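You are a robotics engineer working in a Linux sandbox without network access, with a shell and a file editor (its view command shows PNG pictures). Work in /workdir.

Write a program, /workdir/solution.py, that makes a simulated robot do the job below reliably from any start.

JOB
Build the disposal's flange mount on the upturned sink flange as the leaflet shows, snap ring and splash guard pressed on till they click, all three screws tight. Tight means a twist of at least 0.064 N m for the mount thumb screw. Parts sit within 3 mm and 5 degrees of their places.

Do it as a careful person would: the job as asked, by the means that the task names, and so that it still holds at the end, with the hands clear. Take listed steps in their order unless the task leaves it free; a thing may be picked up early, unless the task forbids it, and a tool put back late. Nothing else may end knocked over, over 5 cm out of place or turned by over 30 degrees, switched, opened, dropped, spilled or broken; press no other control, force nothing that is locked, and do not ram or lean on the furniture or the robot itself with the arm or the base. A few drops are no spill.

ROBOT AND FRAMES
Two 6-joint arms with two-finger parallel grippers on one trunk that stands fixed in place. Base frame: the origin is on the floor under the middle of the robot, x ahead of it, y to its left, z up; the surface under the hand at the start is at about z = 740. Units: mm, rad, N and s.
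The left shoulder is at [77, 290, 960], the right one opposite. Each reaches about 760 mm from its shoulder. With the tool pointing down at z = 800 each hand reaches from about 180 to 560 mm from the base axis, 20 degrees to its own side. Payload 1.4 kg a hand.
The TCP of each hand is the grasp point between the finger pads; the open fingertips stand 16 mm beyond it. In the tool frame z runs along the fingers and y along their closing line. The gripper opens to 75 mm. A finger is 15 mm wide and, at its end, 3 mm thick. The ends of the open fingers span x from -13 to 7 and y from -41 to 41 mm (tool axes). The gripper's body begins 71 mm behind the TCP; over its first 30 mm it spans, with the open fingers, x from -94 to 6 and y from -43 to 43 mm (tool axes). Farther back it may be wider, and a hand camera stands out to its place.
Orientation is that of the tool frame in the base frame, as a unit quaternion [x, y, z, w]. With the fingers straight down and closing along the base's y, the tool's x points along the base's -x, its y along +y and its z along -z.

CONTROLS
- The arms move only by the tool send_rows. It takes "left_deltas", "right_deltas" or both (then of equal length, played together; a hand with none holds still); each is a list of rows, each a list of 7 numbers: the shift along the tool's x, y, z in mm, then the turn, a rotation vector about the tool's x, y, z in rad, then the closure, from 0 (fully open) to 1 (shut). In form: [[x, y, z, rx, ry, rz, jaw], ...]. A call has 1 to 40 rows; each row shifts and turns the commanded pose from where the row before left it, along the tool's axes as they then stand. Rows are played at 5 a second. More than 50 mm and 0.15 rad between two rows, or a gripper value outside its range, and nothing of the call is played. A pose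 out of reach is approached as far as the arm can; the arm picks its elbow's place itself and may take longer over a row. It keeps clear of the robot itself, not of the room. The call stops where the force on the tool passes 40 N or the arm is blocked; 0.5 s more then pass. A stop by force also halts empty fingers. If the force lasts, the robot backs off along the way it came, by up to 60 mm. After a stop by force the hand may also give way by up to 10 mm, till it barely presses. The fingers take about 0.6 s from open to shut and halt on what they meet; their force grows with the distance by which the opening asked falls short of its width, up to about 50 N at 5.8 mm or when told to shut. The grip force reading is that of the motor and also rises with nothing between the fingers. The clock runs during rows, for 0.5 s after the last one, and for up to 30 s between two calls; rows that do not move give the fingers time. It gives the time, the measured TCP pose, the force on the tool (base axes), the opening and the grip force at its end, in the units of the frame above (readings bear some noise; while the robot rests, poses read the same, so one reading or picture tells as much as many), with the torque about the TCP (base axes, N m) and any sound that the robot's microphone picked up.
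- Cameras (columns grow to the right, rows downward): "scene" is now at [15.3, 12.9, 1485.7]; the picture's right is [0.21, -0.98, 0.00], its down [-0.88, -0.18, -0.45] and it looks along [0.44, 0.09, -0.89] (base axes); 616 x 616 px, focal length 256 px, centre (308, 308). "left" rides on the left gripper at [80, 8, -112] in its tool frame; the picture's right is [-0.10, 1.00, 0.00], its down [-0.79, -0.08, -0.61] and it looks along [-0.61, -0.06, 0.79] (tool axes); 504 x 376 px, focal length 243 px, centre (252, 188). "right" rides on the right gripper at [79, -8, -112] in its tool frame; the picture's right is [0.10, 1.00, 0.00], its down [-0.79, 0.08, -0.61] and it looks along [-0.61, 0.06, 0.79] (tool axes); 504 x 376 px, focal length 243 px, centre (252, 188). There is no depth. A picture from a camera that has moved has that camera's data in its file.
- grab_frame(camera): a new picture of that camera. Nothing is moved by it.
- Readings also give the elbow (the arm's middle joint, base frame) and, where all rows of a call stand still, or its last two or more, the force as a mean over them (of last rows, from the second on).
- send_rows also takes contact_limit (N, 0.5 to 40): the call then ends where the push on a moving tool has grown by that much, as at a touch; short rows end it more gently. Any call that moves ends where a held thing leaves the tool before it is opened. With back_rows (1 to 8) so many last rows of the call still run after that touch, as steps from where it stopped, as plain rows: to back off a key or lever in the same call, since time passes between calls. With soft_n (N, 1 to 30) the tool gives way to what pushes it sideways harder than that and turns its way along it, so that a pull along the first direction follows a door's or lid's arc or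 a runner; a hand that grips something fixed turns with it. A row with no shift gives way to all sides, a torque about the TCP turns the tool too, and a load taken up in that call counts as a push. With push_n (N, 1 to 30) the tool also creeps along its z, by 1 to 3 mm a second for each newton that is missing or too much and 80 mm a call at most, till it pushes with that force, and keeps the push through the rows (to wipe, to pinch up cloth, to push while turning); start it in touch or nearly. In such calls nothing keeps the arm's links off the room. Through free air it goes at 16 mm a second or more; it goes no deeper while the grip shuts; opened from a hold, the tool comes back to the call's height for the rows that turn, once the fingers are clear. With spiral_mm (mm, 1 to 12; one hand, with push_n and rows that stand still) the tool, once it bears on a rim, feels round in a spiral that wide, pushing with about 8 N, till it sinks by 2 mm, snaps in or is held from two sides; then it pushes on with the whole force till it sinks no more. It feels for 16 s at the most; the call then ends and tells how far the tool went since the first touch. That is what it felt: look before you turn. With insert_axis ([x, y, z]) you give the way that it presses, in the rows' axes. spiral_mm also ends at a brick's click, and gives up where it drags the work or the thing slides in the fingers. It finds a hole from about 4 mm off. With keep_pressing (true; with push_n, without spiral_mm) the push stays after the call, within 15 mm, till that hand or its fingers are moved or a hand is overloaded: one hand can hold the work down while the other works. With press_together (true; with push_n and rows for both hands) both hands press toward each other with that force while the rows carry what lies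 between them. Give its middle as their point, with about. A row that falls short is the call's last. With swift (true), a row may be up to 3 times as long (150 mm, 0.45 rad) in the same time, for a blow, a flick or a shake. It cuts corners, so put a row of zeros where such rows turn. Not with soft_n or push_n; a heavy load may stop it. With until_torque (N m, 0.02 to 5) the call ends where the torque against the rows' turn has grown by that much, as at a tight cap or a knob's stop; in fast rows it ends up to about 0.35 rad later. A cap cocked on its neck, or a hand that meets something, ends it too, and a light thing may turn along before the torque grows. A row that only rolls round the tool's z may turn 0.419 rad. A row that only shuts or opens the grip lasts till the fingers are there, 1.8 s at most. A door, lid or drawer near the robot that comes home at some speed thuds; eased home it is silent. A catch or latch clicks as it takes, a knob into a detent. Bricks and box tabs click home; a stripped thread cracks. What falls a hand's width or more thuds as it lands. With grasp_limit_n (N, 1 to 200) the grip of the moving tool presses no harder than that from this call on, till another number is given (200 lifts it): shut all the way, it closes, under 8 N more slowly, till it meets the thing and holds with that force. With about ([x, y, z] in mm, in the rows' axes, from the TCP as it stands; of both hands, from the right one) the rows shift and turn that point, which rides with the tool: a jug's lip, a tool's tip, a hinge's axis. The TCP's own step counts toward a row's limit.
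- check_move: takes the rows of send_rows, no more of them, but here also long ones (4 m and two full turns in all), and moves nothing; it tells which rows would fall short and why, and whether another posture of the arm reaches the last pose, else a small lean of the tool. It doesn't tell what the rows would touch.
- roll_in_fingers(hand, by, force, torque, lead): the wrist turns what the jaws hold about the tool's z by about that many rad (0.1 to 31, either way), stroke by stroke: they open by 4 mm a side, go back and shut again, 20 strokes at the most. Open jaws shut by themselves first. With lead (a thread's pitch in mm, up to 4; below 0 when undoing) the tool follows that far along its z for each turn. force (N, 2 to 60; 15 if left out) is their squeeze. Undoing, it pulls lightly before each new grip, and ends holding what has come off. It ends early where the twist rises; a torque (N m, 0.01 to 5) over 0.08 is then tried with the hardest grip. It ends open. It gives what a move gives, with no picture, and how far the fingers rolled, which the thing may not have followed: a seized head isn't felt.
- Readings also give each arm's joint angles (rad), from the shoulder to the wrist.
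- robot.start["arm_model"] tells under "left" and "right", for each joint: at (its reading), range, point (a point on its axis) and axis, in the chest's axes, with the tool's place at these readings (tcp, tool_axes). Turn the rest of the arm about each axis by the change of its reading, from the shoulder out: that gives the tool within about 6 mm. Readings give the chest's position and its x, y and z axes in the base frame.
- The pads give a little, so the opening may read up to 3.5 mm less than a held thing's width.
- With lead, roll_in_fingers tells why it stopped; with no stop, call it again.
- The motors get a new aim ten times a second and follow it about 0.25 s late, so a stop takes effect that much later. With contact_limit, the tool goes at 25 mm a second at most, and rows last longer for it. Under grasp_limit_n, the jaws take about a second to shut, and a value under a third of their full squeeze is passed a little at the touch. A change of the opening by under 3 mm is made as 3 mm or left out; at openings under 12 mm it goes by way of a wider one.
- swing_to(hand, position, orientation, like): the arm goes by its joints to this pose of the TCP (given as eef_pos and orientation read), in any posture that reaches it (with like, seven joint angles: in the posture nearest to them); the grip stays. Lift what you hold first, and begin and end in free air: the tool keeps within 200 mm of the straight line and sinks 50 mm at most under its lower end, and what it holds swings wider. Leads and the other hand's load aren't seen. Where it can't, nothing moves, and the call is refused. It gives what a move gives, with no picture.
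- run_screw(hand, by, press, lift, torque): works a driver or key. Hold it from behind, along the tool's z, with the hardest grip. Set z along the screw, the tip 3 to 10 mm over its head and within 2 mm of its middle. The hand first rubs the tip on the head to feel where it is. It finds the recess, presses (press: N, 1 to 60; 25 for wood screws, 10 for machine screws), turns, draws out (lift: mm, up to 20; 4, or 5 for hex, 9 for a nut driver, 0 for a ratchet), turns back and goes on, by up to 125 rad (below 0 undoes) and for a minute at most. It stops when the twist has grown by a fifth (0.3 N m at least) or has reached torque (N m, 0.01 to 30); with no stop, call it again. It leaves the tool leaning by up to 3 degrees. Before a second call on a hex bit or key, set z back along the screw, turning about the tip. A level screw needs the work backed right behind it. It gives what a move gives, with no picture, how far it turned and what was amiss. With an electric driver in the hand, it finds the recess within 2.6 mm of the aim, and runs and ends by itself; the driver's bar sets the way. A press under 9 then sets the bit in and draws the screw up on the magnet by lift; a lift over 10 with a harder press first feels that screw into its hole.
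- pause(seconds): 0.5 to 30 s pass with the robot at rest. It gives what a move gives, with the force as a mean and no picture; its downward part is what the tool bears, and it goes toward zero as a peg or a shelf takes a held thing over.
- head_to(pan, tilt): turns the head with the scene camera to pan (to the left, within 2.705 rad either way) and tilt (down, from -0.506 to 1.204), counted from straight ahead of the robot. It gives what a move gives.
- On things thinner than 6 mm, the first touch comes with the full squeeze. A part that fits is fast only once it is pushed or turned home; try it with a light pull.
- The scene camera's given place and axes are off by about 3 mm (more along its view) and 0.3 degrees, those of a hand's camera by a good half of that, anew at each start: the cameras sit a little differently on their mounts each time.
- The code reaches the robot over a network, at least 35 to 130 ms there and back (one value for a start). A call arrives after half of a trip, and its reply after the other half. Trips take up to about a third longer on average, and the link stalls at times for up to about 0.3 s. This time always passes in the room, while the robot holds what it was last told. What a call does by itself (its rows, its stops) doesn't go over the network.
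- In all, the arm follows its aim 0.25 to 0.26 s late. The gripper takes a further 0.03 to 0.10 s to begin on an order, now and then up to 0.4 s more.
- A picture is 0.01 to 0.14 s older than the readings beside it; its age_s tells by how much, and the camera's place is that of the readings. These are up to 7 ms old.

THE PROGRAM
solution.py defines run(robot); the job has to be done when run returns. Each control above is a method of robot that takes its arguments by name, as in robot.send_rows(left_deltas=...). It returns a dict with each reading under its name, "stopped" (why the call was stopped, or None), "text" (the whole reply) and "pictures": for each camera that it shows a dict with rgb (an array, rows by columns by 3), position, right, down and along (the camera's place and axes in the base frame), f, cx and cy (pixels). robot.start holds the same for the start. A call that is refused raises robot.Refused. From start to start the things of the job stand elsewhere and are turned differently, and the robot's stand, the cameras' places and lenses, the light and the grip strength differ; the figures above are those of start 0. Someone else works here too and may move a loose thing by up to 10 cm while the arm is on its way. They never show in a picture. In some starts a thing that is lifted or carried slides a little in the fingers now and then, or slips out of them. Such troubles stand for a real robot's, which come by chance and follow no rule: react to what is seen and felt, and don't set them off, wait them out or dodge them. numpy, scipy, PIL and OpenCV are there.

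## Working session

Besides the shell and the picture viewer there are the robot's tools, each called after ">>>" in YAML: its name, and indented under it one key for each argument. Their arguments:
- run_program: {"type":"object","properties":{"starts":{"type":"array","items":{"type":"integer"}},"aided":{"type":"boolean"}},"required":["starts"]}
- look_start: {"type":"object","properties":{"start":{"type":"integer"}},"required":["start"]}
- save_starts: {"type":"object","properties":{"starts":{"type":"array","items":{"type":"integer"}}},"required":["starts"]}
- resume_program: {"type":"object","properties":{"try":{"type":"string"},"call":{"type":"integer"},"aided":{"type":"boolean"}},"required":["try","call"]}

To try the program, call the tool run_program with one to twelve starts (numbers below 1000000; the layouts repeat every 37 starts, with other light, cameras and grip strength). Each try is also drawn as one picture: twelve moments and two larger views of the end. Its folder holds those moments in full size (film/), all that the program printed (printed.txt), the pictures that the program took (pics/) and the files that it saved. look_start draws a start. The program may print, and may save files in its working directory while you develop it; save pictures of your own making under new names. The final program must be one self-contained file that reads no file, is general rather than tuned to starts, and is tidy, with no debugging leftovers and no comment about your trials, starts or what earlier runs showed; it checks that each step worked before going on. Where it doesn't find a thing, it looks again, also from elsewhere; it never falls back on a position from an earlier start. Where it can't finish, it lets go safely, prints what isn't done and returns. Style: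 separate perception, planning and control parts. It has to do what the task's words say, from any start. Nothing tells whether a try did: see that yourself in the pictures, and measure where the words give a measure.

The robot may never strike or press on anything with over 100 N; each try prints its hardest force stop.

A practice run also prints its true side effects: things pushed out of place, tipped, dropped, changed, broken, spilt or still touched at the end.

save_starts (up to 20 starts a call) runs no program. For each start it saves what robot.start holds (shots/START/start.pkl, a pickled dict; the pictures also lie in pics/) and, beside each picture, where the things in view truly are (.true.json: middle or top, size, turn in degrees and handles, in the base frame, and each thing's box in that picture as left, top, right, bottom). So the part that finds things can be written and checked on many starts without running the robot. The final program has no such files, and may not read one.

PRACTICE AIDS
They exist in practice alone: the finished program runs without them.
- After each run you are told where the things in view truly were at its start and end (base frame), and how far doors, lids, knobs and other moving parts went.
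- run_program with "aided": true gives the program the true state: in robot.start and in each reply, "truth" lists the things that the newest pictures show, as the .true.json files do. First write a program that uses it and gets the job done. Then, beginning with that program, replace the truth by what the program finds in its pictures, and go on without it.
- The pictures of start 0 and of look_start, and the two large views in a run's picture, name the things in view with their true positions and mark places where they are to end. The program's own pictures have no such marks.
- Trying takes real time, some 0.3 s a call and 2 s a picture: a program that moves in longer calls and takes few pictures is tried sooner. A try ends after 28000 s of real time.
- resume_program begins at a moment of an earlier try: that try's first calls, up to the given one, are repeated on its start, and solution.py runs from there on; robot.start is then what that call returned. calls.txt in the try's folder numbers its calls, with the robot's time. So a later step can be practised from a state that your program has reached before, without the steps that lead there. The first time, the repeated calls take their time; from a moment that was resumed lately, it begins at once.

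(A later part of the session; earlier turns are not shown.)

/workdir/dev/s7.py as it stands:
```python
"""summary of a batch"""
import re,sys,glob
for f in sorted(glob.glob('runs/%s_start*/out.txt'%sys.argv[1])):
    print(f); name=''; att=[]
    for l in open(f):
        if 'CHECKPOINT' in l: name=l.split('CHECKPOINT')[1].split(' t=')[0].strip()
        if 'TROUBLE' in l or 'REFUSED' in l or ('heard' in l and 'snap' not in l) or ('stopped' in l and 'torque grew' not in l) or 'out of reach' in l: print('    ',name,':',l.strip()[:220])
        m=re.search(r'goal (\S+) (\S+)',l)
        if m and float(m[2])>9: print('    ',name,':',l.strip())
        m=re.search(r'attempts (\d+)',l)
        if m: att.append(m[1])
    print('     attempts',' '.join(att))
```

>>> run_program:
  starts: [100,101,102,103,104,105,106,107,108,109,110,111]
  aided: true

```text
start 100: the program ran to its end; ended at 1638 s after 998 calls; force stops 0; side effects: none; picture: runs/051_start100/film.png
truly, at the start (base frame, mm): upturned sink flange middle [390.0, 103.0, 777.0], turned -95.0 degrees; fiber gasket middle [310.0, 367.0, 760.0], turned -94.0 degrees; backup ring middle [468.0, 364.0, 750.0], turned -94.0 degrees; mounting ring middle [463.0, -159.0, 752.0], turned -87.0 degrees; snap ring middle [228.0, -187.0, 759.0], turned -31.0 degrees; mount thumb screw middle [256.0, -286.0, 773.0], turned -87.0 degrees; mount thumb screw middle [306.0, -283.0, 773.0], turned -87.0 degrees; mount thumb screw middle [356.0, -280.0, 773.0], turned -87.0 degrees; splash guard middle [421.0, -274.0, 754.0], turned -87.0 degrees; mounting ring tray middle [377.0, -204.0, 751.0], turned -87.0 degrees; backup ring tray middle [394.0, 369.0, 746.0], turned -94.0 degrees;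 flange mount leaflet middle [720.0, -164.0, 873.0], turned -92.0 degrees
truly, at the end (base frame, mm): upturned sink flange middle [390.0, 104.0, 777.0], turned -95.0 degrees; fiber gasket middle [390.0, 95.0, 782.0], turned -96.0 degrees; backup ring middle [390.0, 104.0, 783.0], turned 1.0 degrees; mounting ring middle [387.0, 109.0, 788.0], turned 25.0 degrees; snap ring middle [390.0, 103.0, 804.0], turned -95.0 degrees; mount thumb screw middle [446.0, 98.0, 807.0], turned -162.0 degrees; mount thumb screw middle [365.0, 154.0, 807.0], turned -88.0 degrees; mount thumb screw middle [357.0, 56.0, 807.0], turned 21.0 degrees; splash guard middle [390.0, 104.0, 817.0], turned 175.0 degrees; backup ring tray middle [393.0, 370.0, 746.0], turned -94.0 degrees; mounting ring tray middle [377.0, -204.0, 751.0], turned -87.0 degrees

start 101: the program ran to its end; ended at 1862 s after 1107 calls; force stops 0; side effects: none; picture: runs/051_start101/film.png
truly, at the start (base frame, mm): upturned sink flange middle [413.0, 91.0, 777.0], turned -86.0 degrees; fiber gasket middle [326.0, 456.0, 760.0], turned -66.0 degrees; backup ring middle [492.0, 358.0, 750.0], turned -94.0 degrees; mounting ring middle [457.0, -204.0, 752.0], turned -94.0 degrees; snap ring middle [275.0, -211.0, 756.0], turned 10.0 degrees; mount thumb screw middle [286.0, -307.0, 773.0], turned -94.0 degrees; mount thumb screw middle [336.0, -311.0, 773.0], turned -94.0 degrees; splash guard middle [401.0, -313.0, 754.0], turned -94.0 degrees; mounting ring tray middle [366.0, -238.0, 751.0], turned -94.0 degrees; backup ring tray middle [417.0, 363.0, 746.0], turned -94.0 degrees; flange mount leaflet middle [716.0, -146.0, 873.0], turned -87.0 degrees
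truly, at the end (base frame, mm): upturned sink flange middle [414.0, 91.0, 777.0], turned -86.0 degrees; fiber gasket middle [414.0, 83.0, 782.0], turned -85.0 degrees; backup ring middle [414.0, 92.0, 783.0], turned -111.0 degrees; mounting ring middle [411.0, 97.0, 788.0], turned 33.0 degrees; snap ring middle [414.0, 91.0, 804.0], turned -85.0 degrees; mount thumb screw middle [471.0, 94.0, 807.0], turned 18.0 degrees; mount thumb screw middle [389.0, 41.0, 807.0], turned 74.0 degrees; mount thumb screw middle [383.0, 139.0, 807.0], turned -18.0 degrees; splash guard middle [414.0, 91.0, 817.0], turned 95.0 degrees; mounting ring tray middle [366.0, -238.0, 751.0], turned -94.0 degrees; backup ring tray middle [417.0, 363.0, 746.0], turned -94.0 degrees

start 102: the program ran to its end; ended at 1718 s after 1040 calls; force stops 0; side effects: none; picture: runs/051_start102/film.png
truly, at the start (base frame, mm): upturned sink flange middle [465.0, 97.0, 777.0], turned -86.0 degrees; fiber gasket middle [351.0, 341.0, 760.0], turned -93.0 degrees; backup ring middle [564.0, 402.0, 750.0], turned 49.0 degrees; mounting ring middle [565.0, -156.0, 752.0], turned -92.0 degrees; snap ring middle [320.0, -115.0, 759.0], turned -160.0 degrees; mount thumb screw middle [347.0, -261.0, 773.0], turned -92.0 degrees; mount thumb screw middle [397.0, -264.0, 773.0], turned -92.0 degrees; mount thumb screw middle [447.0, -266.0, 773.0], turned -92.0 degrees; splash guard middle [512.0, -266.0, 754.0], turned -92.0 degrees; mounting ring tray middle [475.0, -192.0, 751.0], turned -92.0 degrees; backup ring tray middle [473.0, 361.0, 746.0], turned -94.0 degrees
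truly, at the end (base frame, mm): upturned sink flange middle [428.0, 68.0, 777.0], turned -90.0 degrees; fiber gasket middle [429.0, 59.0, 782.0], turned -89.0 degrees; backup ring middle [429.0, 68.0, 783.0], turned -4.0 degrees; mounting ring middle [426.0, 74.0, 788.0], turned 29.0 degrees; snap ring middle [428.0, 67.0, 804.0], turned -91.0 degrees; mount thumb screw middle [486.0, 67.0, 807.0], turned 165.0 degrees; mount thumb screw middle [399.0, 19.0, 807.0], turned 91.0 degrees; mount thumb screw middle [401.0, 118.0, 807.0], turned -4.0 degrees; splash guard middle [428.0, 68.0, 817.0], turned 46.0 degrees; backup ring tray middle [473.0, 361.0, 746.0], turned -94.0 degrees; mounting ring tray middle [475.0, -192.0, 751.0], turned -92.0 degrees

start 103: the program ran to its end; ended at 1604 s after 964 calls; force stops 0; side effects: none; picture: runs/051_start103/film.png
truly, at the start (base frame, mm): upturned sink flange middle [317.0, 77.0, 777.0], turned 81.0 degrees; fiber gasket middle [294.0, 376.0, 760.0], turned 123.0 degrees; backup ring middle [464.0, 344.0, 750.0], turned -94.0 degrees; mounting ring middle [469.0, -166.0, 752.0], turned -91.0 degrees; snap ring middle [232.0, -185.0, 759.0], turned -97.0 degrees; mount thumb screw middle [254.0, -277.0, 773.0], turned -91.0 degrees; mount thumb screw middle [304.0, -278.0, 773.0], turned -91.0 degrees; mount thumb screw middle [354.0, -279.0, 773.0], turned -91.0 degrees; splash guard middle [419.0, -278.0, 754.0], turned -91.0 degrees; mounting ring tray middle [380.0, -205.0, 751.0], turned -91.0 degrees; backup ring tray middle [389.0, 349.0, 746.0], turned -94.0 degrees
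truly, at the end (base frame, mm): upturned sink flange middle [318.0, 77.0, 777.0], turned 81.0 degrees; fiber gasket middle [319.0, 84.0, 782.0], turned 80.0 degrees; backup ring middle [318.0, 77.0, 783.0], turned 43.0 degrees; mounting ring middle [321.0, 71.0, 788.0], turned -158.0 degrees; snap ring middle [318.0, 78.0, 804.0], turned 81.0 degrees; mount thumb screw middle [262.0, 86.0, 807.0], turned -130.0 degrees; mount thumb screw middle [354.0, 122.0, 807.0], turned -36.0 degrees; mount thumb screw middle [339.0, 25.0, 807.0], turned 20.0 degrees; splash guard middle [318.0, 77.0, 817.0], turned 81.0 degrees; backup ring tray middle [389.0, 349.0, 746.0], turned -94.0 degrees; mounting ring tray middle [380.0, -205.0, 751.0], turned -91.0 degrees

start 104: the program ran to its end; ended at 1607 s after 946 calls; force stops 0; side effects: none; picture: runs/051_start104/film.png
truly, at the start (base frame, mm): upturned sink flange middle [377.0, 92.0, 777.0], turned -15.0 degrees; fiber gasket middle [334.0, 358.0, 760.0], turned 99.0 degrees; backup ring middle [550.0, 404.0, 750.0], turned 165.0 degrees; mounting ring middle [482.0, -130.0, 752.0], turned -177.0 degrees; snap ring middle [276.0, -117.0, 759.0], turned 35.0 degrees; mount thumb screw middle [282.0, -268.0, 773.0], turned -90.0 degrees; mount thumb screw middle [332.0, -268.0, 773.0], turned -90.0 degrees; mount thumb screw middle [382.0, -268.0, 773.0], turned -90.0 degrees; splash guard middle [447.0, -266.0, 754.0], turned -90.0 degrees; mounting ring tray middle [407.0, -193.0, 751.0], turned -90.0 degrees; backup ring tray middle [460.0, 367.0, 746.0], turned -88.0 degrees; flange mount leaflet middle [735.0, -159.0, 873.0], turned -93.0 degrees
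truly, at the end (base frame, mm): upturned sink flange middle [377.0, 92.0, 777.0], turned -15.0 degrees; fiber gasket middle [385.0, 90.0, 782.0], turned -16.0 degrees; backup ring middle [377.0, 92.0, 783.0], turned 13.0 degrees; mounting ring middle [371.0, 90.0, 788.0], turned 103.0 degrees; snap ring middle [378.0, 92.0, 804.0], turned -16.0 degrees; mount thumb screw middle [394.0, 146.0, 807.0], turned 134.0 degrees; mount thumb screw middle [322.0, 78.0, 807.0], turned 149.0 degrees; mount thumb screw middle [416.0, 49.0, 807.0], turned -76.0 degrees; splash guard middle [377.0, 92.0, 817.0], turned -105.0 degrees; backup ring tray middle [460.0, 367.0, 746.0], turned -88.0 degrees; mounting ring tray middle [407.0, -193.0, 751.0], turned -90.0 degrees

start 105: the program ran to its end; ended at 1698 s after 1052 calls; force stops 0; side effects: none; picture: runs/051_start105/film.png
truly, at the start (base frame, mm): upturned sink flange middle [465.0, 90.0, 777.0], turned 100.0 degrees; fiber gasket middle [329.0, 430.0, 759.0], turned 24.0 degrees; backup ring middle [513.0, 349.0, 750.0], turned -91.0 degrees; mounting ring middle [516.0, -153.0, 752.0], turned -17.0 degrees; snap ring middle [269.0, -140.0, 758.0], turned 171.0 degrees; mount thumb screw middle [303.0, -303.0, 773.0], turned -85.0 degrees; mount thumb screw middle [353.0, -299.0, 773.0], turned -85.0 degrees; mount thumb screw middle [403.0, -294.0, 773.0], turned -85.0 degrees; splash guard middle [467.0, -287.0, 754.0], turned -85.0 degrees; backup ring tray middle [438.0, 350.0, 746.0], turned -91.0 degrees; mounting ring tray middle [421.0, -218.0, 751.0], turned -85.0 degrees
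truly, at the end (base frame, mm): upturned sink flange middle [426.0, 63.0, 777.0], turned 101.0 degrees; fiber gasket middle [425.0, 70.0, 782.0], turned 101.0 degrees; backup ring middle [426.0, 63.0, 783.0], turned -114.0 degrees; mounting ring middle [420.0, 61.0, 788.0], turned 100.0 degrees; snap ring middle [426.0, 63.0, 804.0], turned 101.0 degrees; mount thumb screw middle [462.0, 18.0, 807.0], turned -129.0 degrees; mount thumb screw middle [446.0, 115.0, 807.0], turned -157.0 degrees; mount thumb screw middle [370.0, 52.0, 807.0], turned -42.0 degrees; splash guard middle [426.0, 63.0, 817.0], turned 146.0 degrees; backup ring tray middle [438.0, 350.0, 746.0], turned -91.0 degrees; mounting ring tray middle [421.0, -218.0, 751.0], turned -85.0 degrees

start 106: the program ran to its end; ended at 1813 s after 1061 calls; force stops 0; side effects: none; picture: runs/051_start106/film.png
truly, at the start (base frame, mm): upturned sink flange middle [460.0, 30.0, 777.0], turned -90.0 degrees; fiber gasket middle [318.0, 391.0, 760.0], turned 49.0 degrees; backup ring middle [517.0, 317.0, 750.0], turned -92.0 degrees; mounting ring middle [510.0, -208.0, 752.0], turned -89.0 degrees; snap ring middle [262.0, -119.0, 754.0], turned -36.0 degrees; mount thumb screw middle [298.0, -326.0, 773.0], turned -89.0 degrees; mount thumb screw middle [348.0, -326.0, 773.0], turned -89.0 degrees; mount thumb screw middle [398.0, -325.0, 773.0], turned -89.0 degrees; splash guard middle [463.0, -322.0, 754.0], turned -89.0 degrees; mounting ring tray middle [422.0, -249.0, 751.0], turned -89.0 degrees; backup ring tray middle [442.0, 320.0, 746.0], turned -92.0 degrees
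truly, at the end (base frame, mm): upturned sink flange middle [425.0, 53.0, 777.0], turned -86.0 degrees; fiber gasket middle [426.0, 45.0, 782.0], turned -85.0 degrees; backup ring middle [426.0, 53.0, 783.0], turned -66.0 degrees; mounting ring middle [422.0, 58.0, 788.0], turned 32.0 degrees; snap ring middle [425.0, 52.0, 804.0], turned -86.0 degrees; mount thumb screw middle [483.0, 54.0, 807.0], turned 106.0 degrees; mount thumb screw middle [399.0, 3.0, 807.0], turned 19.0 degrees; mount thumb screw middle [396.0, 101.0, 807.0], turned 34.0 degrees; splash guard middle [425.0, 53.0, 817.0], turned 94.0 degrees; mounting ring tray middle [422.0, -249.0, 751.0], turned -89.0 degrees; backup ring tray middle [442.0, 320.0, 746.0], turned -92.0 degrees

start 107: the program ran to its end; ended at 1729 s after 1052 calls; force stops 0; side effects: none; picture: runs/051_start107/film.png
truly, at the start (base frame, mm): upturned sink flange middle [375.0, 73.0, 777.0], turned 168.0 degrees; fiber gasket middle [358.0, 425.0, 760.0], turned 7.0 degrees; backup ring middle [556.0, 328.0, 750.0], turned 151.0 degrees; mounting ring middle [511.0, -179.0, 752.0], turned -91.0 degrees; snap ring middle [276.0, -145.0, 759.0], turned -133.0 degrees; mount thumb screw middle [296.0, -290.0, 773.0], turned -91.0 degrees; mount thumb screw middle [346.0, -291.0, 773.0], turned -91.0 degrees; mount thumb screw middle [396.0, -292.0, 773.0], turned -91.0 degrees; splash guard middle [461.0, -291.0, 754.0], turned -91.0 degrees; mounting ring tray middle [422.0, -217.0, 751.0], turned -91.0 degrees; backup ring tray middle [464.0, 364.0, 746.0], turned -91.0 degrees
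truly, at the end (base frame, mm): upturned sink flange middle [375.0, 73.0, 777.0], turned 168.0 degrees; fiber gasket middle [367.0, 75.0, 782.0], turned 169.0 degrees; backup ring middle [376.0, 73.0, 783.0], turned 70.0 degrees; mounting ring middle [371.0, 78.0, 788.0], turned 47.0 degrees; snap ring middle [374.0, 73.0, 804.0], turned 169.0 degrees; mount thumb screw middle [431.0, 90.0, 807.0], turned 78.0 degrees; mount thumb screw middle [363.0, 18.0, 807.0], turned -177.0 degrees; mount thumb screw middle [334.0, 112.0, 807.0], turned 109.0 degrees; splash guard middle [375.0, 73.0, 817.0], turned -147.0 degrees; mounting ring tray middle [422.0, -217.0, 751.0], turned -91.0 degrees; backup ring tray middle [464.0, 364.0, 746.0], turned -91.0 degrees

start 108: the program ran to its end; ended at 1639 s after 931 calls; force stops 0; side effects: none; picture: runs/051_start108/film.png
truly, at the start (base frame, mm): upturned sink flange middle [456.0, 28.0, 777.0], turned -94.0 degrees; fiber gasket middle [324.0, 248.0, 760.0], turned 105.0 degrees; backup ring middle [530.0, 296.0, 750.0], turned -95.0 degrees; mounting ring middle [518.0, -190.0, 752.0], turned -92.0 degrees; snap ring middle [323.0, -177.0, 757.0], turned 17.0 degrees; mount thumb screw middle [300.0, -296.0, 773.0], turned -92.0 degrees; mount thumb screw middle [350.0, -298.0, 773.0], turned -92.0 degrees; mount thumb screw middle [400.0, -300.0, 773.0], turned -92.0 degrees; splash guard middle [465.0, -301.0, 754.0], turned -92.0 degrees; mounting ring tray middle [428.0, -226.0, 751.0], turned -92.0 degrees; backup ring tray middle [455.0, 302.0, 746.0], turned -95.0 degrees
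truly, at the end (base frame, mm): upturned sink flange middle [371.0, 27.0, 777.0], turned -93.0 degrees; fiber gasket middle [371.0, 19.0, 782.0], turned -94.0 degrees; backup ring middle [371.0, 28.0, 783.0], turned -163.0 degrees; mounting ring middle [369.0, 33.0, 788.0], turned 27.0 degrees; snap ring middle [371.0, 26.0, 804.0], turned -94.0 degrees; mount thumb screw middle [429.0, 24.0, 807.0], turned 72.0 degrees; mount thumb screw middle [346.0, 78.0, 807.0], turned 130.0 degrees; mount thumb screw middle [340.0, -20.0, 807.0], turned -111.0 degrees; splash guard middle [371.0, 27.0, 817.0], turned 87.0 degrees; backup ring tray middle [455.0, 302.0, 746.0], turned -95.0 degrees; mounting ring tray middle [428.0, -226.0, 751.0], turned -92.0 degrees

start 109: the program ran to its end; ended at 2183 s after 1419 calls; force stops 0; side effects: none; picture: runs/051_start109/film.png
truly, at the start (base frame, mm): upturned sink flange middle [369.0, 78.0, 777.0], turned -72.0 degrees; fiber gasket middle [351.0, 440.0, 759.0], turned 122.0 degrees; backup ring middle [518.0, 316.0, 750.0], turned -4.0 degrees; mounting ring middle [525.0, -161.0, 752.0], turned -91.0 degrees; snap ring middle [341.0, -171.0, 758.0], turned 5.0 degrees; mount thumb screw middle [310.0, -273.0, 773.0], turned -91.0 degrees; mount thumb screw middle [360.0, -274.0, 773.0], turned -91.0 degrees; mount thumb screw middle [410.0, -274.0, 773.0], turned -91.0 degrees; splash guard middle [475.0, -273.0, 754.0], turned -91.0 degrees; mounting ring tray middle [436.0, -200.0, 751.0], turned -91.0 degrees; backup ring tray middle [466.0, 359.0, 746.0], turned -92.0 degrees
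truly, at the end (base frame, mm): upturned sink flange middle [370.0, 78.0, 777.0], turned -72.0 degrees; fiber gasket middle [373.0, 71.0, 782.0], turned -72.0 degrees; backup ring middle [370.0, 79.0, 783.0], turned -2.0 degrees; mounting ring middle [369.0, 72.0, 788.0], turned 168.0 degrees; snap ring middle [370.0, 77.0, 804.0], turned -71.0 degrees; mount thumb screw middle [328.0, 117.0, 807.0], turned 66.0 degrees; mount thumb screw middle [425.0, 95.0, 807.0], turned 2.0 degrees; mount thumb screw middle [358.0, 23.0, 807.0], turned -162.0 degrees; splash guard middle [370.0, 78.0, 817.0], turned 64.0 degrees; backup ring tray middle [466.0, 359.0, 746.0], turned -92.0 degrees; mounting ring tray middle [436.0, -200.0, 751.0], turned -91.0 degrees

start 110: the program ran to its end; ended at 1743 s after 1032 calls; force stops 0; side effects: none; picture: runs/051_start110/film.png
truly, at the start (base frame, mm): upturned sink flange middle [384.0, 33.0, 777.0], turned 166.0 degrees; fiber gasket middle [273.0, 306.0, 760.0], turned 3.0 degrees; backup ring middle [486.0, 317.0, 750.0], turned -85.0 degrees; mounting ring middle [475.0, -257.0, 752.0], turned -97.0 degrees; snap ring middle [273.0, -260.0, 756.0], turned 156.0 degrees; mount thumb screw middle [299.0, -352.0, 773.0], turned -97.0 degrees; mount thumb screw middle [349.0, -358.0, 773.0], turned -97.0 degrees; splash guard middle [414.0, -363.0, 754.0], turned -97.0 degrees; mounting ring tray middle [383.0, -286.0, 751.0], turned -97.0 degrees; flange mount leaflet middle [723.0, -205.0, 873.0], turned -81.0 degrees; backup ring tray middle [411.0, 311.0, 746.0], turned -85.0 degrees
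truly, at the end (base frame, mm): upturned sink flange middle [384.0, 33.0, 777.0], turned 166.0 degrees; fiber gasket middle [377.0, 35.0, 782.0], turned 165.0 degrees; backup ring middle [385.0, 33.0, 783.0], turned -42.0 degrees; mounting ring middle [383.0, 27.0, 788.0], turned 165.0 degrees; snap ring middle [384.0, 33.0, 804.0], turned 164.0 degrees; mount thumb screw middle [345.0, 74.0, 807.0], turned 171.0 degrees; mount thumb screw middle [440.0, 48.0, 807.0], turned -80.0 degrees; mount thumb screw middle [370.0, -22.0, 807.0], turned -53.0 degrees; splash guard middle [384.0, 33.0, 817.0], turned 121.0 degrees; mounting ring tray middle [383.0, -286.0, 751.0], turned -97.0 degrees; backup ring tray middle [411.0, 311.0, 746.0], turned -85.0 degrees

start 111: the program ran to its end; ended at 1580 s after 917 calls; force stops 0; side effects: none; picture: runs/051_start111/film.png
truly, at the start (base frame, mm): upturned sink flange middle [357.0, 88.0, 777.0], turned 88.0 degrees; fiber gasket middle [331.0, 405.0, 760.0], turned -179.0 degrees; backup ring middle [519.0, 377.0, 750.0], turned 134.0 degrees; mounting ring middle [458.0, -165.0, 752.0], turned -93.0 degrees; snap ring middle [252.0, -92.0, 759.0], turned -2.0 degrees; mount thumb screw middle [240.0, -270.0, 773.0], turned -93.0 degrees; mount thumb screw middle [290.0, -272.0, 773.0], turned -93.0 degrees; mount thumb screw middle [339.0, -275.0, 773.0], turned -93.0 degrees; splash guard middle [405.0, -276.0, 754.0], turned -93.0 degrees; mounting ring tray middle [368.0, -201.0, 751.0], turned -93.0 degrees; backup ring tray middle [420.0, 359.0, 746.0], turned -99.0 degrees; flange mount leaflet middle [691.0, -159.0, 873.0], turned -94.0 degrees
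truly, at the end (base frame, mm): upturned sink flange middle [357.0, 88.0, 777.0], turned 88.0 degrees; fiber gasket middle [358.0, 96.0, 782.0], turned 87.0 degrees; backup ring middle [358.0, 89.0, 783.0], turned 53.0 degrees; mounting ring middle [351.0, 90.0, 788.0], turned 86.0 degrees; snap ring middle [357.0, 89.0, 804.0], turned 88.0 degrees; mount thumb screw middle [382.0, 38.0, 807.0], turned 145.0 degrees; mount thumb screw middle [389.0, 137.0, 807.0], turned -33.0 degrees; mount thumb screw middle [300.0, 93.0, 807.0], turned 86.0 degrees; splash guard middle [357.0, 88.0, 817.0], turned 177.0 degrees; backup ring tray middle [421.0, 359.0, 746.0], turned -99.0 degrees; mounting ring tray middle [368.0, -201.0, 751.0], turned -93.0 degrees
```

```bash
cd /workdir && python3 dev/s7.py 051 && ls runs/051_start100 | grep -v -E '^(p|ck)[0-9]+' && cat runs/051_start*/printed.txt
```

```text
runs/051_start100/out.txt
     put on the backup ring : 133 TROUBLE the backup ring is no longer where it was pick
     press on the splash guard : 953 TROUBLE the sink flange is no longer where it was put_on
     attempts 1 1 1 2 1 1 1 1
runs/051_start101/out.txt
     press on the splash guard : 1060 TROUBLE the sink flange is no longer where it was put_on
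     attempts 1 1 1 1 7 1 3 1
runs/051_start102/out.txt
     attempts 1 1 1 1 1 1 1 1
runs/051_start103/out.txt
     attempts 1 1 1 1 1 1 1 1
runs/051_start104/out.txt
     press on the splash guard : 894 TROUBLE the sink flange is no longer where it was put_on
     attempts 1 1 1 2 1 1 3 1
runs/051_start105/out.txt
     attempts 1 1 1 2 1 1 1 1
runs/051_start106/out.txt
     put on the fiber gasket : 127    [t=196 send_rows {}] ['stopped in row 4 (left hand): the held thing left the tool; the commanded pose is now the measured one']
     put on the fiber gasket : 128 TROUBLE the left hand was stopped move
     attempts 1 1 1 1 1 1 1 1
runs/051_start107/out.txt
     attempts 1 1 1 1 1 1 1 1
runs/051_start108/out.txt
     put on the fiber gasket : 73 TROUBLE the sink flange is no longer where it was bring_board
     attempts 1 1 1 1 2 1 1 1
runs/051_start109/out.txt
     put on the fiber gasket : 152 TROUBLE the sink flange is no longer where it was see_load_over
     put on the fiber gasket : 248 TROUBLE the sink flange is no longer where it was see_load_over
     put on the fiber gasket : 475 TROUBLE the fiber gasket would not go on put_on
     put on the fiber gasket : 564 TROUBLE the sink flange is no longer where it was see_load_over
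     attempts 1 1 1 1 1 1 1 1
runs/051_start110/out.txt
     put on the mounting ring : 219    [t=297 send_rows {}] ['stopped in row 4 (right hand): the held thing left the tool; the commanded pose is now the measured one']
     put on the mounting ring : 220 TROUBLE the right hand was stopped move
     attempts 1 1 1 1 1 1 1 1
runs/051_start111/out.txt
     attempts 1 1 1 1 1 1 2 1
calls.txt
film
film.png
out.txt
pics
printed.txt
shown.pkl
solution.py
```

View /workdir/runs/051_start108/film.png

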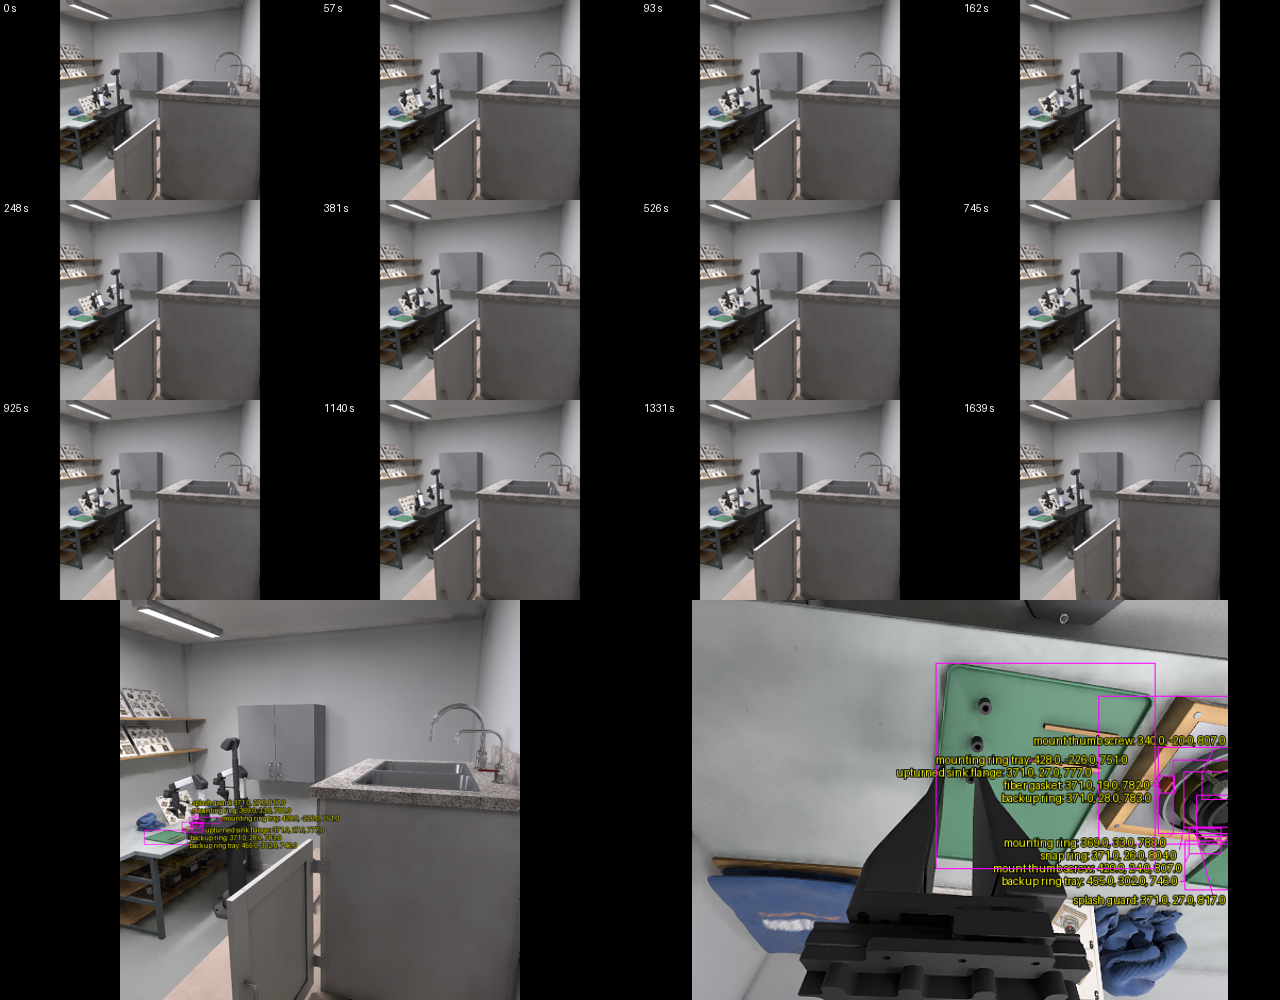

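```bash
cd /workdir && for s in 100:953 101:1060 104:894; do n=${s%%:*}; c=${s##*:}; echo == $n; grep -n -B7 -A12 "^ *$c TROUBLE" runs/051_start$n/out.txt | cut -c1-230; done
```

```text
== 100
660- 945    over [-0.3 -0.0 77.4 | yaw -0.7 tilt 0.6,-0.1] f [ 1.3 -0.7  0.3]
661- 948       profile 1 peak 0.45 rival 0.04
662- 948       held splash guard open 4.7 sup 0.76 slid [-4.17  0.41 -0.67 -0.32 -0.33  5.01] TRUE (0 -1 72 y-90 t1)
663- 948       track sup 0.97 share 0.28 key 0.00 [378.2 99.2 740.2 | yaw -95.3 tilt -0.1,-0.1] TRUE (390 104 740 y-95 t0)
664- 948    over [-0.5 -0.3 70.6 | yaw -0.1 tilt 0.3,-0.5] f [ 0.2 -0.5  0.6]
665- 948    attempts 1
666- 953       board None TRUE (390 104 740 y-95 t0)
667: 953 TROUBLE the sink flange is no longer where it was put_on
668- 960       board sup 0.64 merit 0.64 [379.5 98.6 739.7 | yaw -95.1 tilt 0.3,0.6] TRUE (390 104 740 y-95 t0)
669- 963       board sup 0.94 merit 0.73 [377.5 99.2 739.9 | yaw -95.0 tilt -0.2,-0.0] TRUE (390 104 740 y-95 t0)
670- 963       lugs sup 0.64 key 0.72 rival 0.23 n 1 [-0.7 -0.2 40.0 | yaw -119.0 tilt -0.0,0.0] TRUE (1 -0 40 y120 t0)
671- 963       mounted splash guard sup 0.85 share 0.82 [0.2 0.4 66.2 | yaw -0.0 tilt 0.0,0.3] TRUE (1 0 68 y-90 t0)
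672- 966       board sup 0.93 merit 0.74 [378.1 99.0 740.7 | yaw -95.0 tilt 0.1,0.4] TRUE (390 104 740 y-95 t0)
673- 966       lugs sup 0.59 key 0.61 rival 0.23 n 1 [0.5 -2.0 39.9 | yaw -118.5 tilt -0.0,-0.1] TRUE (1 -0 40 y120 t0)
674- 966       mounted splash guard sup 0.93 share 0.75 [-0.1 0.4 66.1 | yaw -0.0 tilt 0.1,-0.0] TRUE (1 0 68 y-90 t0)
675- 969       board sup 0.87 merit 0.64 [376.7 99.3 740.1 | yaw -95.2 tilt 0.5,-0.1] TRUE (390 104 740 y-95 t0)
676- 969       lugs sup 0.64 key 0.71 rival 0.23 n 1 [-0.9 -1.4 39.9 | yaw -119.2 tilt -0.0,0.0] TRUE (1 -0 40 y120 t0)
677- 969       mounted splash guard sup 0.91 share 0.75 [0.2 0.3 66.2 | yaw -0.0 tilt -0.1,-0.1] TRUE (1 0 68 y-90 t0)
678- 975       board sup 0.94 merit 0.71 [378.3 98.3 739.4 | yaw -95.1 tilt 0.1,0.0] TRUE (390 104 740 y-95 t0)
679- 977       settle 0 miss [0.33 0.6  0.32] f [0.6 0.  0.1] sag [ 1.39  0.72 -0.19 -0.25  0.92  3.16]
== 101
779-1052    over [0.1 0.1 77.8 | yaw -1.7 tilt 0.2,0.1] f [ 0.  -1.1 -0.3]
780-1055       profile 44 peak 0.30 rival 0.11
781-1055       held splash guard open 4.3 sup 0.61 slid [-4.31 -1.39 -0.25  0.5   0.71 -6.3 ] TRUE (-1 0 72 y-179 t0)
782-1055       track sup 0.84 share 0.28 key 0.00 [408.1 87.9 740.4 | yaw -86.0 tilt -0.0,0.0] TRUE (414 91 740 y-86 t0)
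783-1055    over [-0.9 -0.8 70.0 | yaw 0.1 tilt 0.3,0.4] f [-0.2  0.   1.8]
784-1055    attempts 1
785-1060       board None TRUE (414 91 740 y-86 t0)
786:1060 TROUBLE the sink flange is no longer where it was put_on
787-1067       board sup 0.62 merit 0.62 [412.1 87.2 738.3 | yaw -85.9 tilt -0.8,2.1] TRUE (414 91 740 y-86 t0)
788-1070       board sup 0.94 merit 0.74 [409.9 87.3 739.8 | yaw -85.7 tilt -0.4,0.1] TRUE (414 91 740 y-86 t0)
789-1070       lugs sup 0.64 key 0.67 rival 0.23 n 1 [-0.9 1.4 40.0 | yaw -120.9 tilt -0.1,0.0] TRUE (-1 1 40 y119 t0)
790-1070       mounted splash guard sup 0.87 share 0.82 [0.2 0.2 66.1 | yaw -90.0 tilt 0.1,0.4] TRUE (-1 0 68 y-179 t0)
791-1073       board sup 0.92 merit 0.71 [409.4 87.4 740.4 | yaw -85.6 tilt 0.1,0.1] TRUE (414 91 740 y-86 t0)
792-1073       lugs sup 0.54 key 0.62 rival 0.23 n 1 [-0.4 -1.2 39.9 | yaw -121.3 tilt -0.0,-0.1] TRUE (-1 1 40 y119 t0)
793-1073       mounted splash guard sup 0.91 share 0.75 [-0.3 0.4 66.0 | yaw -90.0 tilt 0.1,-0.1] TRUE (-1 0 68 y-179 t0)
794-1076       board sup 0.92 merit 0.69 [408.6 87.1 739.8 | yaw -85.8 tilt 0.2,0.0] TRUE (414 91 740 y-86 t0)
795-1076       lugs sup 0.60 key 0.67 rival 0.23 n 1 [-1.6 0.5 39.9 | yaw -121.2 tilt -0.0,0.0] TRUE (-1 1 40 y119 t0)
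796-1076       mounted splash guard sup 0.90 share 0.75 [0.2 0.3 66.0 | yaw -90.0 tilt 0.0,-0.1] TRUE (-1 0 68 y-179 t0)
797-1082       board sup 0.95 merit 0.71 [409.2 87.4 740.0 | yaw -85.6 tilt 0.2,-0.1] TRUE (414 91 740 y-86 t0)
798-1084       settle 0 miss [-0.72  0.35 -0.24] f [0.  0.  0.1] sag [ 0.76  3.83 -7.06  5.06  2.66  0.62]
== 104
646- 888       profile 1 peak 0.53 rival 0.10
647- 888       held splash guard open 4.4 sup 0.77 slid [-2.64  1.1  -0.83 -0.65  0.09  3.05] TRUE (0 0 70 y-90 t0)
648- 888       track sup 0.95 share 0.29 key 0.00 [379.6 92.6 740.4 | yaw -14.6 tilt 0.0,-0.2] TRUE (377 92 740 y-15 t0)
649- 888    over [-0.6 -0.2 69.4 | yaw 0.2 tilt 0.3,-0.2] f [ 0.7  0.  -0.1]
650- 888    attempts 1
651- 892       sway [0.3 0.3 1.6]
652- 894       board None TRUE (377 92 740 y-15 t0)
653: 894 TROUBLE the sink flange is no longer where it was put_on
654- 901       board sup 0.67 merit 0.67 [381.0 92.2 739.6 | yaw -15.1 tilt -0.1,0.3] TRUE (377 92 740 y-15 t0)
655- 904       board sup 0.92 merit 0.68 [380.3 92.6 740.3 | yaw -15.1 tilt -0.2,-0.2] TRUE (377 92 740 y-15 t0)
656- 904       lugs sup 0.63 key 0.71 rival 0.23 n 1 [0.5 0.9 40.0 | yaw -121.8 tilt 0.0,0.0] TRUE (0 -0 40 y118 t0)
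657- 904       mounted splash guard sup 0.84 share 0.77 [0.3 -0.3 65.8 | yaw 0.0 tilt -0.1,0.0] TRUE (0 0 68 y-90 t0)
658- 907       board sup 0.95 merit 0.72 [379.9 93.0 740.0 | yaw -15.2 tilt 0.2,0.2] TRUE (377 92 740 y-15 t0)
659- 907       lugs sup 0.62 key 0.66 rival 0.23 n 1 [-0.7 -1.0 39.9 | yaw -121.9 tilt 0.0,0.0] TRUE (0 -0 40 y118 t0)
660- 907       mounted splash guard sup 0.89 share 0.75 [0.8 -0.0 66.0 | yaw 0.0 tilt -0.1,-0.3] TRUE (0 0 68 y-90 t0)
661- 910       board sup 0.94 merit 0.65 [379.8 92.3 739.4 | yaw -14.9 tilt -0.1,-0.0] TRUE (377 92 740 y-15 t0)
662- 910       lugs sup 0.60 key 0.65 rival 0.23 n 1 [0.0 0.5 40.0 | yaw -122.0 tilt -0.0,0.0] TRUE (0 -0 40 y118 t0)
663- 910       mounted splash guard sup 0.88 share 0.89 [0.9 -0.4 66.3 | yaw -0.0 tilt 0.3,-0.1] TRUE (0 0 68 y-90 t0)
664- 916       board sup 0.94 merit 0.71 [380.6 92.5 739.5 | yaw -15.1 tilt 0.1,-0.1] TRUE (377 92 740 y-15 t0)
665- 918       settle 0 miss [-1.17  0.43  0.66] f [-0.4  0.   0.9] sag [-1.09  3.19 -3.51 -0.83 -1.77 -1.59]
```

```bash
cd /workdir && awk '$1>=95 && $1<=260' runs/051_start109/out.txt | grep -v settle | cut -c1-230
```

```text
  98       held fiber gasket open 15.0 sup 0.74 slid [ 0.36  0.55 -0.33  0.67 -0.19  0.11] TRUE (-3 2 106 y-1 t4)
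  98       board sup 0.93 merit 0.52 [372.1 74.7 739.9 | yaw -71.2 tilt 0.0,0.1] TRUE (369 78 740 y-72 t0)
 102       held fiber gasket open 15.0 sup 0.68 slid [ 0.41  0.09 -0.61 -0.15 -0.    0.09] TRUE (-3 -1 79 y0 t4)
 102       track sup 0.88 share 0.29 key 0.95 [372.6 75.3 740.0 | yaw -71.2 tilt -0.1,-0.1] TRUE (369 78 740 y-72 t0)
 102    over [0.5 -1.0 77.9 | yaw 0.3 tilt -0.0,-0.7] f [-0.4  0.5  1.5]
 106       held fiber gasket open 15.0 sup 0.72 slid [ 0.44  0.08 -0.59 -0.19 -0.06  0.13] TRUE (-5 1 78 y0 t4)
 106       track sup 0.88 share 0.29 key 0.87 [372.5 75.6 740.2 | yaw -71.4 tilt -0.0,-0.2] TRUE (369 78 740 y-72 t0)
 106    over [-0.4 0.1 76.6 | yaw 0.2 tilt -0.3,0.3] f [0.5 0.7 0.4]
 109       held fiber gasket open 15.0 sup 0.82 slid [ 0.01  0.46 -0.4   0.48 -0.06  0.3 ] TRUE (-4 1 72 y0 t4)
 109       track sup 0.81 share 0.33 key 0.72 [372.3 75.5 739.8 | yaw -71.4 tilt 0.1,-0.3] TRUE (369 78 740 y-72 t0)
 109    over [0.5 0.5 71.1 | yaw -0.3 tilt -0.0,0.3] f [ 2.2 -0.7  4. ]
 116       held fiber gasket open 15.0 sup 0.73 slid [ 0.45  0.13 -0.79 -0.14  0.01  0.17] TRUE (-5 0 78 y0 t4)
 116       track sup 0.76 share 0.30 key 0.70 [372.4 75.6 740.2 | yaw -71.2 tilt 0.0,-0.2] TRUE (369 78 740 y-72 t0)
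 116    over [-1.3 -0.4 76.8 | yaw 0.1 tilt 0.3,-0.6] f [-0.3  0.3  0.3]
 120       held fiber gasket open 15.0 sup 0.69 slid [ 0.38  0.11 -0.78 -0.2   0.09  0.13] TRUE (-5 1 79 y0 t4)
 120       track sup 0.93 share 0.29 key 0.96 [372.5 75.7 740.4 | yaw -71.4 tilt 0.0,-0.3] TRUE (369 78 740 y-72 t0)
 120    over [-0.3 0.2 77.7 | yaw 0.2 tilt -0.2,0.0] f [ 0.6  1.4 -0.4]
 123       held fiber gasket open 15.0 sup 0.81 slid [-0.04  0.41 -0.43  0.36  0.01  0.27] TRUE (-4 1 72 y0 t4)
 123       track sup 0.81 share 0.33 key 0.69 [372.2 75.7 739.9 | yaw -71.3 tilt -0.1,-0.4] TRUE (369 78 740 y-72 t0)
 123    over [0.5 0.4 70.9 | yaw -0.0 tilt -0.3,0.3] f [-0.3  1.9  4.9]
 128       held fiber gasket open 15.0 sup 0.74 slid [ 0.4   0.08 -0.88 -0.25  0.13  0.14] TRUE (-4 -0 78 y0 t4)
 128       track sup 0.94 share 0.28 key 0.92 [372.6 76.1 740.2 | yaw -71.4 tilt -0.1,-0.4] TRUE (369 78 740 y-72 t0)
 128    over [-0.6 -1.4 77.3 | yaw 0.5 tilt 0.3,-0.5] f [-0.5 -0.9 -0.5]
 136       held fiber gasket open 15.0 sup 0.71 slid [ 0.36 -0.04 -0.86 -0.5   0.22  0.14] TRUE (-4 -0 79 y0 t4)
 136       track sup 0.94 share 0.28 key 0.94 [372.3 76.0 740.3 | yaw -71.4 tilt -0.0,-0.4] TRUE (369 78 740 y-72 t0)
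 136    over [-0.4 -1.0 77.4 | yaw 0.2 tilt 0.2,-0.3] f [ 0.4 -0.1  0.3]
 139       held fiber gasket open 15.0 sup 0.83 slid [-0.13  0.48 -0.53  0.37  0.1   0.31] TRUE (-1 -0 68 y0 t4)
 139       track sup 0.94 share 0.33 key 0.99 [372.0 75.6 740.0 | yaw -71.3 tilt -0.0,-0.3] TRUE (369 78 740 y-72 t0)
 139    over [3.6 -0.2 66.9 | yaw -0.8 tilt -0.3,0.7] f [ 0.6 -1.   1. ]
 144       held fiber gasket open 15.0 sup 0.71 slid [ 0.39  0.09 -0.96 -0.31  0.16  0.19] TRUE (-7 1 79 y0 t4)
 144       track sup 0.68 share 0.32 key 0.61 [373.1 73.4 740.2 | yaw -71.1 tilt -0.0,-0.5] TRUE (369 78 740 y-72 t0)
 144    over [-5.1 -0.1 77.5 | yaw 0.2 tilt -0.0,-0.7] f [-0.2  0.1  0.3]
 152       held fiber gasket open 15.0 sup 0.69 slid [ 0.34  0.06 -0.91 -0.34  0.2   0.15] TRUE (-2 1 78 y1 t4)
 152       track sup 0.59 share 0.29 key 0.46 [372.5 73.4 740.1 | yaw -70.9 tilt -0.0,-0.4] TRUE (369 78 740 y-72 t0)
 152       board None TRUE (369 78 740 y-72 t0)
 152 TROUBLE the sink flange is no longer where it was see_load_over
 154    goal 0.0 0.0
 158       held fiber gasket open 15.0 sup 0.75 slid [ 0.32  0.76 -0.66  0.84 -0.06  0.23] TRUE (-0 1 105 y0 t4)
 158       board sup 0.93 merit 0.51 [372.2 74.9 739.8 | yaw -71.1 tilt 0.1,0.1] TRUE (369 78 740 y-72 t0)
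 161       sway [-0.4 -0.3 -0.2]
 163       held fiber gasket open 15.0 sup 0.69 slid [ 0.36  0.08 -0.9  -0.35  0.18  0.17] TRUE (-3 -1 78 y1 t4)
 163       track sup 0.90 share 0.29 key 0.95 [372.3 75.5 740.0 | yaw -71.1 tilt 0.1,-0.0] TRUE (369 78 740 y-72 t0)
 163    over [0.7 -1.1 77.1 | yaw 0.6 tilt 0.3,-0.8] f [ 0.4 -0.2  0.1]
 167       held fiber gasket open 15.0 sup 0.69 slid [ 0.31  0.01 -0.86 -0.48  0.25  0.13] TRUE (-4 1 78 y0 t4)
 167       track sup 0.88 share 0.29 key 0.96 [372.3 75.2 740.2 | yaw -71.2 tilt 0.1,-0.1] TRUE (369 78 740 y-72 t0)
 167    over [0.2 0.2 77.4 | yaw 0.1 tilt -0.1,0.1] f [0.2 0.1 1.1]
 170       held fiber gasket open 15.0 sup 0.78 slid [-0.09  0.59 -0.52  0.53  0.08  0.33] TRUE (-3 2 72 y0 t5)
 170       track sup 0.77 share 0.32 key 0.69 [372.0 75.9 740.1 | yaw -71.3 tilt 0.1,-0.3] TRUE (369 78 740 y-72 t0)
 170    over [1.1 0.9 70.7 | yaw -0.4 tilt -0.5,0.9] f [0.3 0.4 3.6]
 175       held fiber gasket open 15.0 sup 0.75 slid [ 0.37  0.15 -0.94 -0.21  0.18  0.19] TRUE (-5 -0 78 y1 t4)
 175       track sup 0.89 share 0.29 key 0.84 [372.7 75.9 740.1 | yaw -71.5 tilt -0.1,-0.3] TRUE (369 78 740 y-72 t0)
 175    over [-1.0 -0.9 77.1 | yaw 0.6 tilt -0.0,-0.7] f [ 0.4  0.4 -0.2]
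 178       held fiber gasket open 15.0 sup 0.82 slid [-0.07  0.47 -0.58  0.32  0.09  0.35] TRUE (-4 -0 73 y0 t4)
 178       track sup 0.75 share 0.33 key 0.65 [371.9 75.1 739.7 | yaw -71.4 tilt -0.0,-0.2] TRUE (369 78 740 y-72 t0)
 178    over [0.2 -0.5 71.3 | yaw -0.4 tilt 0.1,-0.3] f [-1.5  0.9  3.8]
 189       held fiber gasket open 15.0 sup 0.73 slid [ 0.36  0.16 -0.97 -0.22  0.18  0.21] TRUE (-5 0 78 y0 t4)
 189       track sup 0.77 share 0.29 key 0.66 [372.5 75.6 740.1 | yaw -71.4 tilt -0.1,-0.3] TRUE (369 78 740 y-72 t0)
 189    over [-1.2 -1.0 76.5 | yaw 0.4 tilt -0.1,-0.5] f [-0.1 -0.1  0.5]
 193       held fiber gasket open 15.0 sup 0.71 slid [ 0.32  0.03 -0.97 -0.45  0.29  0.16] TRUE (-5 1 79 y0 t4)
 193       track sup 0.97 share 0.29 key 0.99 [372.7 75.9 740.2 | yaw -71.5 tilt -0.1,-0.3] TRUE (369 78 740 y-72 t0)
 193    over [-0.7 -0.3 77.8 | yaw 0.0 tilt 0.3,-0.4] f [-0.6  0.1  0.5]
 196       held fiber gasket open 15.0 sup 0.80 slid [-0.53  0.45 -2.29  0.24  1.31  0.33] TRUE (-4 -0 73 y0 t3)
 196       track sup 0.73 share 0.33 key 0.66 [372.3 74.7 739.9 | yaw -71.3 tilt 0.1,-0.3] TRUE (369 78 740 y-72 t0)
 196    over [-0.6 -0.5 71.9 | yaw -0.4 tilt 1.0,0.1] f [ 0.4 -0.6  2.9]
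 201       held fiber gasket open 15.0 sup 0.70 slid [-0.3   0.02 -2.64 -0.34  1.56  0.09] TRUE (-3 0 78 y1 t4)
 201       track sup 0.90 share 0.29 key 0.99 [372.6 75.5 740.1 | yaw -71.4 tilt 0.0,-0.2] TRUE (369 78 740 y-72 t0)
 201    over [1.2 -0.7 77.3 | yaw 0.5 tilt 0.4,-0.3] f [-0.5  0.6  0.6]
 209       held fiber gasket open 15.0 sup 0.71 slid [-0.3   0.   -2.59 -0.34  1.53  0.05] TRUE (-3 2 79 y0 t4)
 209       track sup 0.89 share 0.29 key 0.97 [372.2 76.1 740.2 | yaw -71.3 tilt -0.0,-0.4] TRUE (369 78 740 y-72 t0)
 209    over [0.4 1.4 77.3 | yaw -0.2 tilt 0.0,0.0] f [0.3 0.3 0. ]
 212       held fiber gasket open 15.0 sup 0.71 slid [-0.65  0.49 -2.67  0.52  1.62  0.22] TRUE (-3 2 73 y0 t3)
 212       track sup 0.74 share 0.32 key 0.62 [372.2 75.6 740.0 | yaw -71.4 tilt 0.0,-0.3] TRUE (369 78 740 y-72 t0)
 212    over [0.6 1.2 71.3 | yaw -0.4 tilt 0.2,0.6] f [0.7 0.4 4. ]
 217       held fiber gasket open 15.0 sup 0.69 slid [-0.39 -0.02 -3.03 -0.26  1.85  0.06] TRUE (-5 -1 78 y1 t4)
 217       track sup 0.67 share 0.30 key 0.59 [373.2 74.0 740.2 | yaw -71.2 tilt 0.1,-0.4] TRUE (369 78 740 y-72 t0)
 217    over [-4.1 -1.3 77.0 | yaw 0.2 tilt 0.2,-0.7] f [ 0.1 -0.3 -0.8]
 221       held fiber gasket open 15.0 sup 0.71 slid [-0.38  0.04 -3.09 -0.15  1.87  0.02] TRUE (-3 0 79 y0 t3)
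 221       track sup 0.62 share 0.28 key 0.49 [372.4 74.1 740.5 | yaw -70.8 tilt 0.2,-0.6] TRUE (369 78 740 y-72 t0)
 221    over [-1.4 0.2 77.9 | yaw -0.5 tilt 0.1,-0.0] f [ 0.5 -0.3  0.7]
 223       sway [-0.4 -0.3 -0.4]
 225       held fiber gasket open 15.0 sup 0.79 slid [-0.73  0.35 -2.58  0.34  1.56  0.22] TRUE (-0 1 66 y1 t4)
 225       track sup 0.94 share 0.34 key 0.98 [372.3 76.0 740.2 | yaw -71.3 tilt 0.1,-0.3] TRUE (369 78 740 y-72 t0)
 225    over [3.6 -0.2 64.9 | yaw 0.1 tilt -0.4,0.4] f [ 1.  -0.7  1.1]
 230       held fiber gasket open 15.0 sup 0.70 slid [-0.38 -0.04 -3.01 -0.32  1.85  0.02] TRUE (-6 0 78 y1 t4)
 230       track sup 0.70 share 0.29 key 0.63 [372.3 75.4 740.2 | yaw -71.2 tilt 0.1,-0.2] TRUE (369 78 740 y-72 t0)
 230    over [-1.9 -0.7 77.2 | yaw 0.8 tilt 0.2,-0.3] f [0.2 0.1 0.9]
 233       held fiber gasket open 15.0 sup 0.74 slid [-0.69  0.45 -2.67  0.45  1.72  0.21] TRUE (-5 0 73 y0 t4)
 233       track sup 0.77 share 0.32 key 0.70 [372.3 74.6 739.7 | yaw -71.0 tilt 0.2,-0.2] TRUE (369 78 740 y-72 t0)
 233    over [-1.4 -0.1 71.4 | yaw -0.6 tilt -0.4,0.1] f [0.2 0.5 3.2]
 240       held fiber gasket open 15.0 sup 0.71 slid [-0.43  0.17 -2.96  0.02  1.83  0.09] TRUE (-5 1 78 y1 t4)
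 240       track sup 0.83 share 0.29 key 0.86 [372.5 75.4 740.1 | yaw -71.1 tilt 0.0,-0.1] TRUE (369 78 740 y-72 t0)
 240    over [-0.5 0.5 77.1 | yaw 0.5 tilt 0.0,-0.3] f [0.2 0.1 0.5]
 243       held fiber gasket open 15.0 sup 0.73 slid [-0.78  0.33 -3.06  0.35  2.02  0.16] TRUE (-3 2 73 y0 t4)
 243       track sup 0.69 share 0.31 key 0.59 [371.9 74.9 739.8 | yaw -71.3 tilt 0.1,-0.1] TRUE (369 78 740 y-72 t0)
 243    over [0.5 1.2 71.6 | yaw -0.2 tilt 0.1,0.1] f [-0.2 -0.6  5. ]
 248       held fiber gasket open 15.0 sup 0.70 slid [-0.63  0.01 -3.55 -0.14  2.3  -0.01] TRUE (-5 -1 79 y0 t4)
 248       track sup 0.60 share 0.28 key 0.48 [372.9 74.0 740.5 | yaw -71.0 tilt 0.3,-0.4] TRUE (369 78 740 y-72 t0)
 248       board None TRUE (369 78 740 y-72 t0)
 248 TROUBLE the sink flange is no longer where it was see_load_over
 255       held fiber gasket open 15.0 sup 0.76 slid [-1.18  0.43 -2.65  0.55  2.34  0.24] 
```

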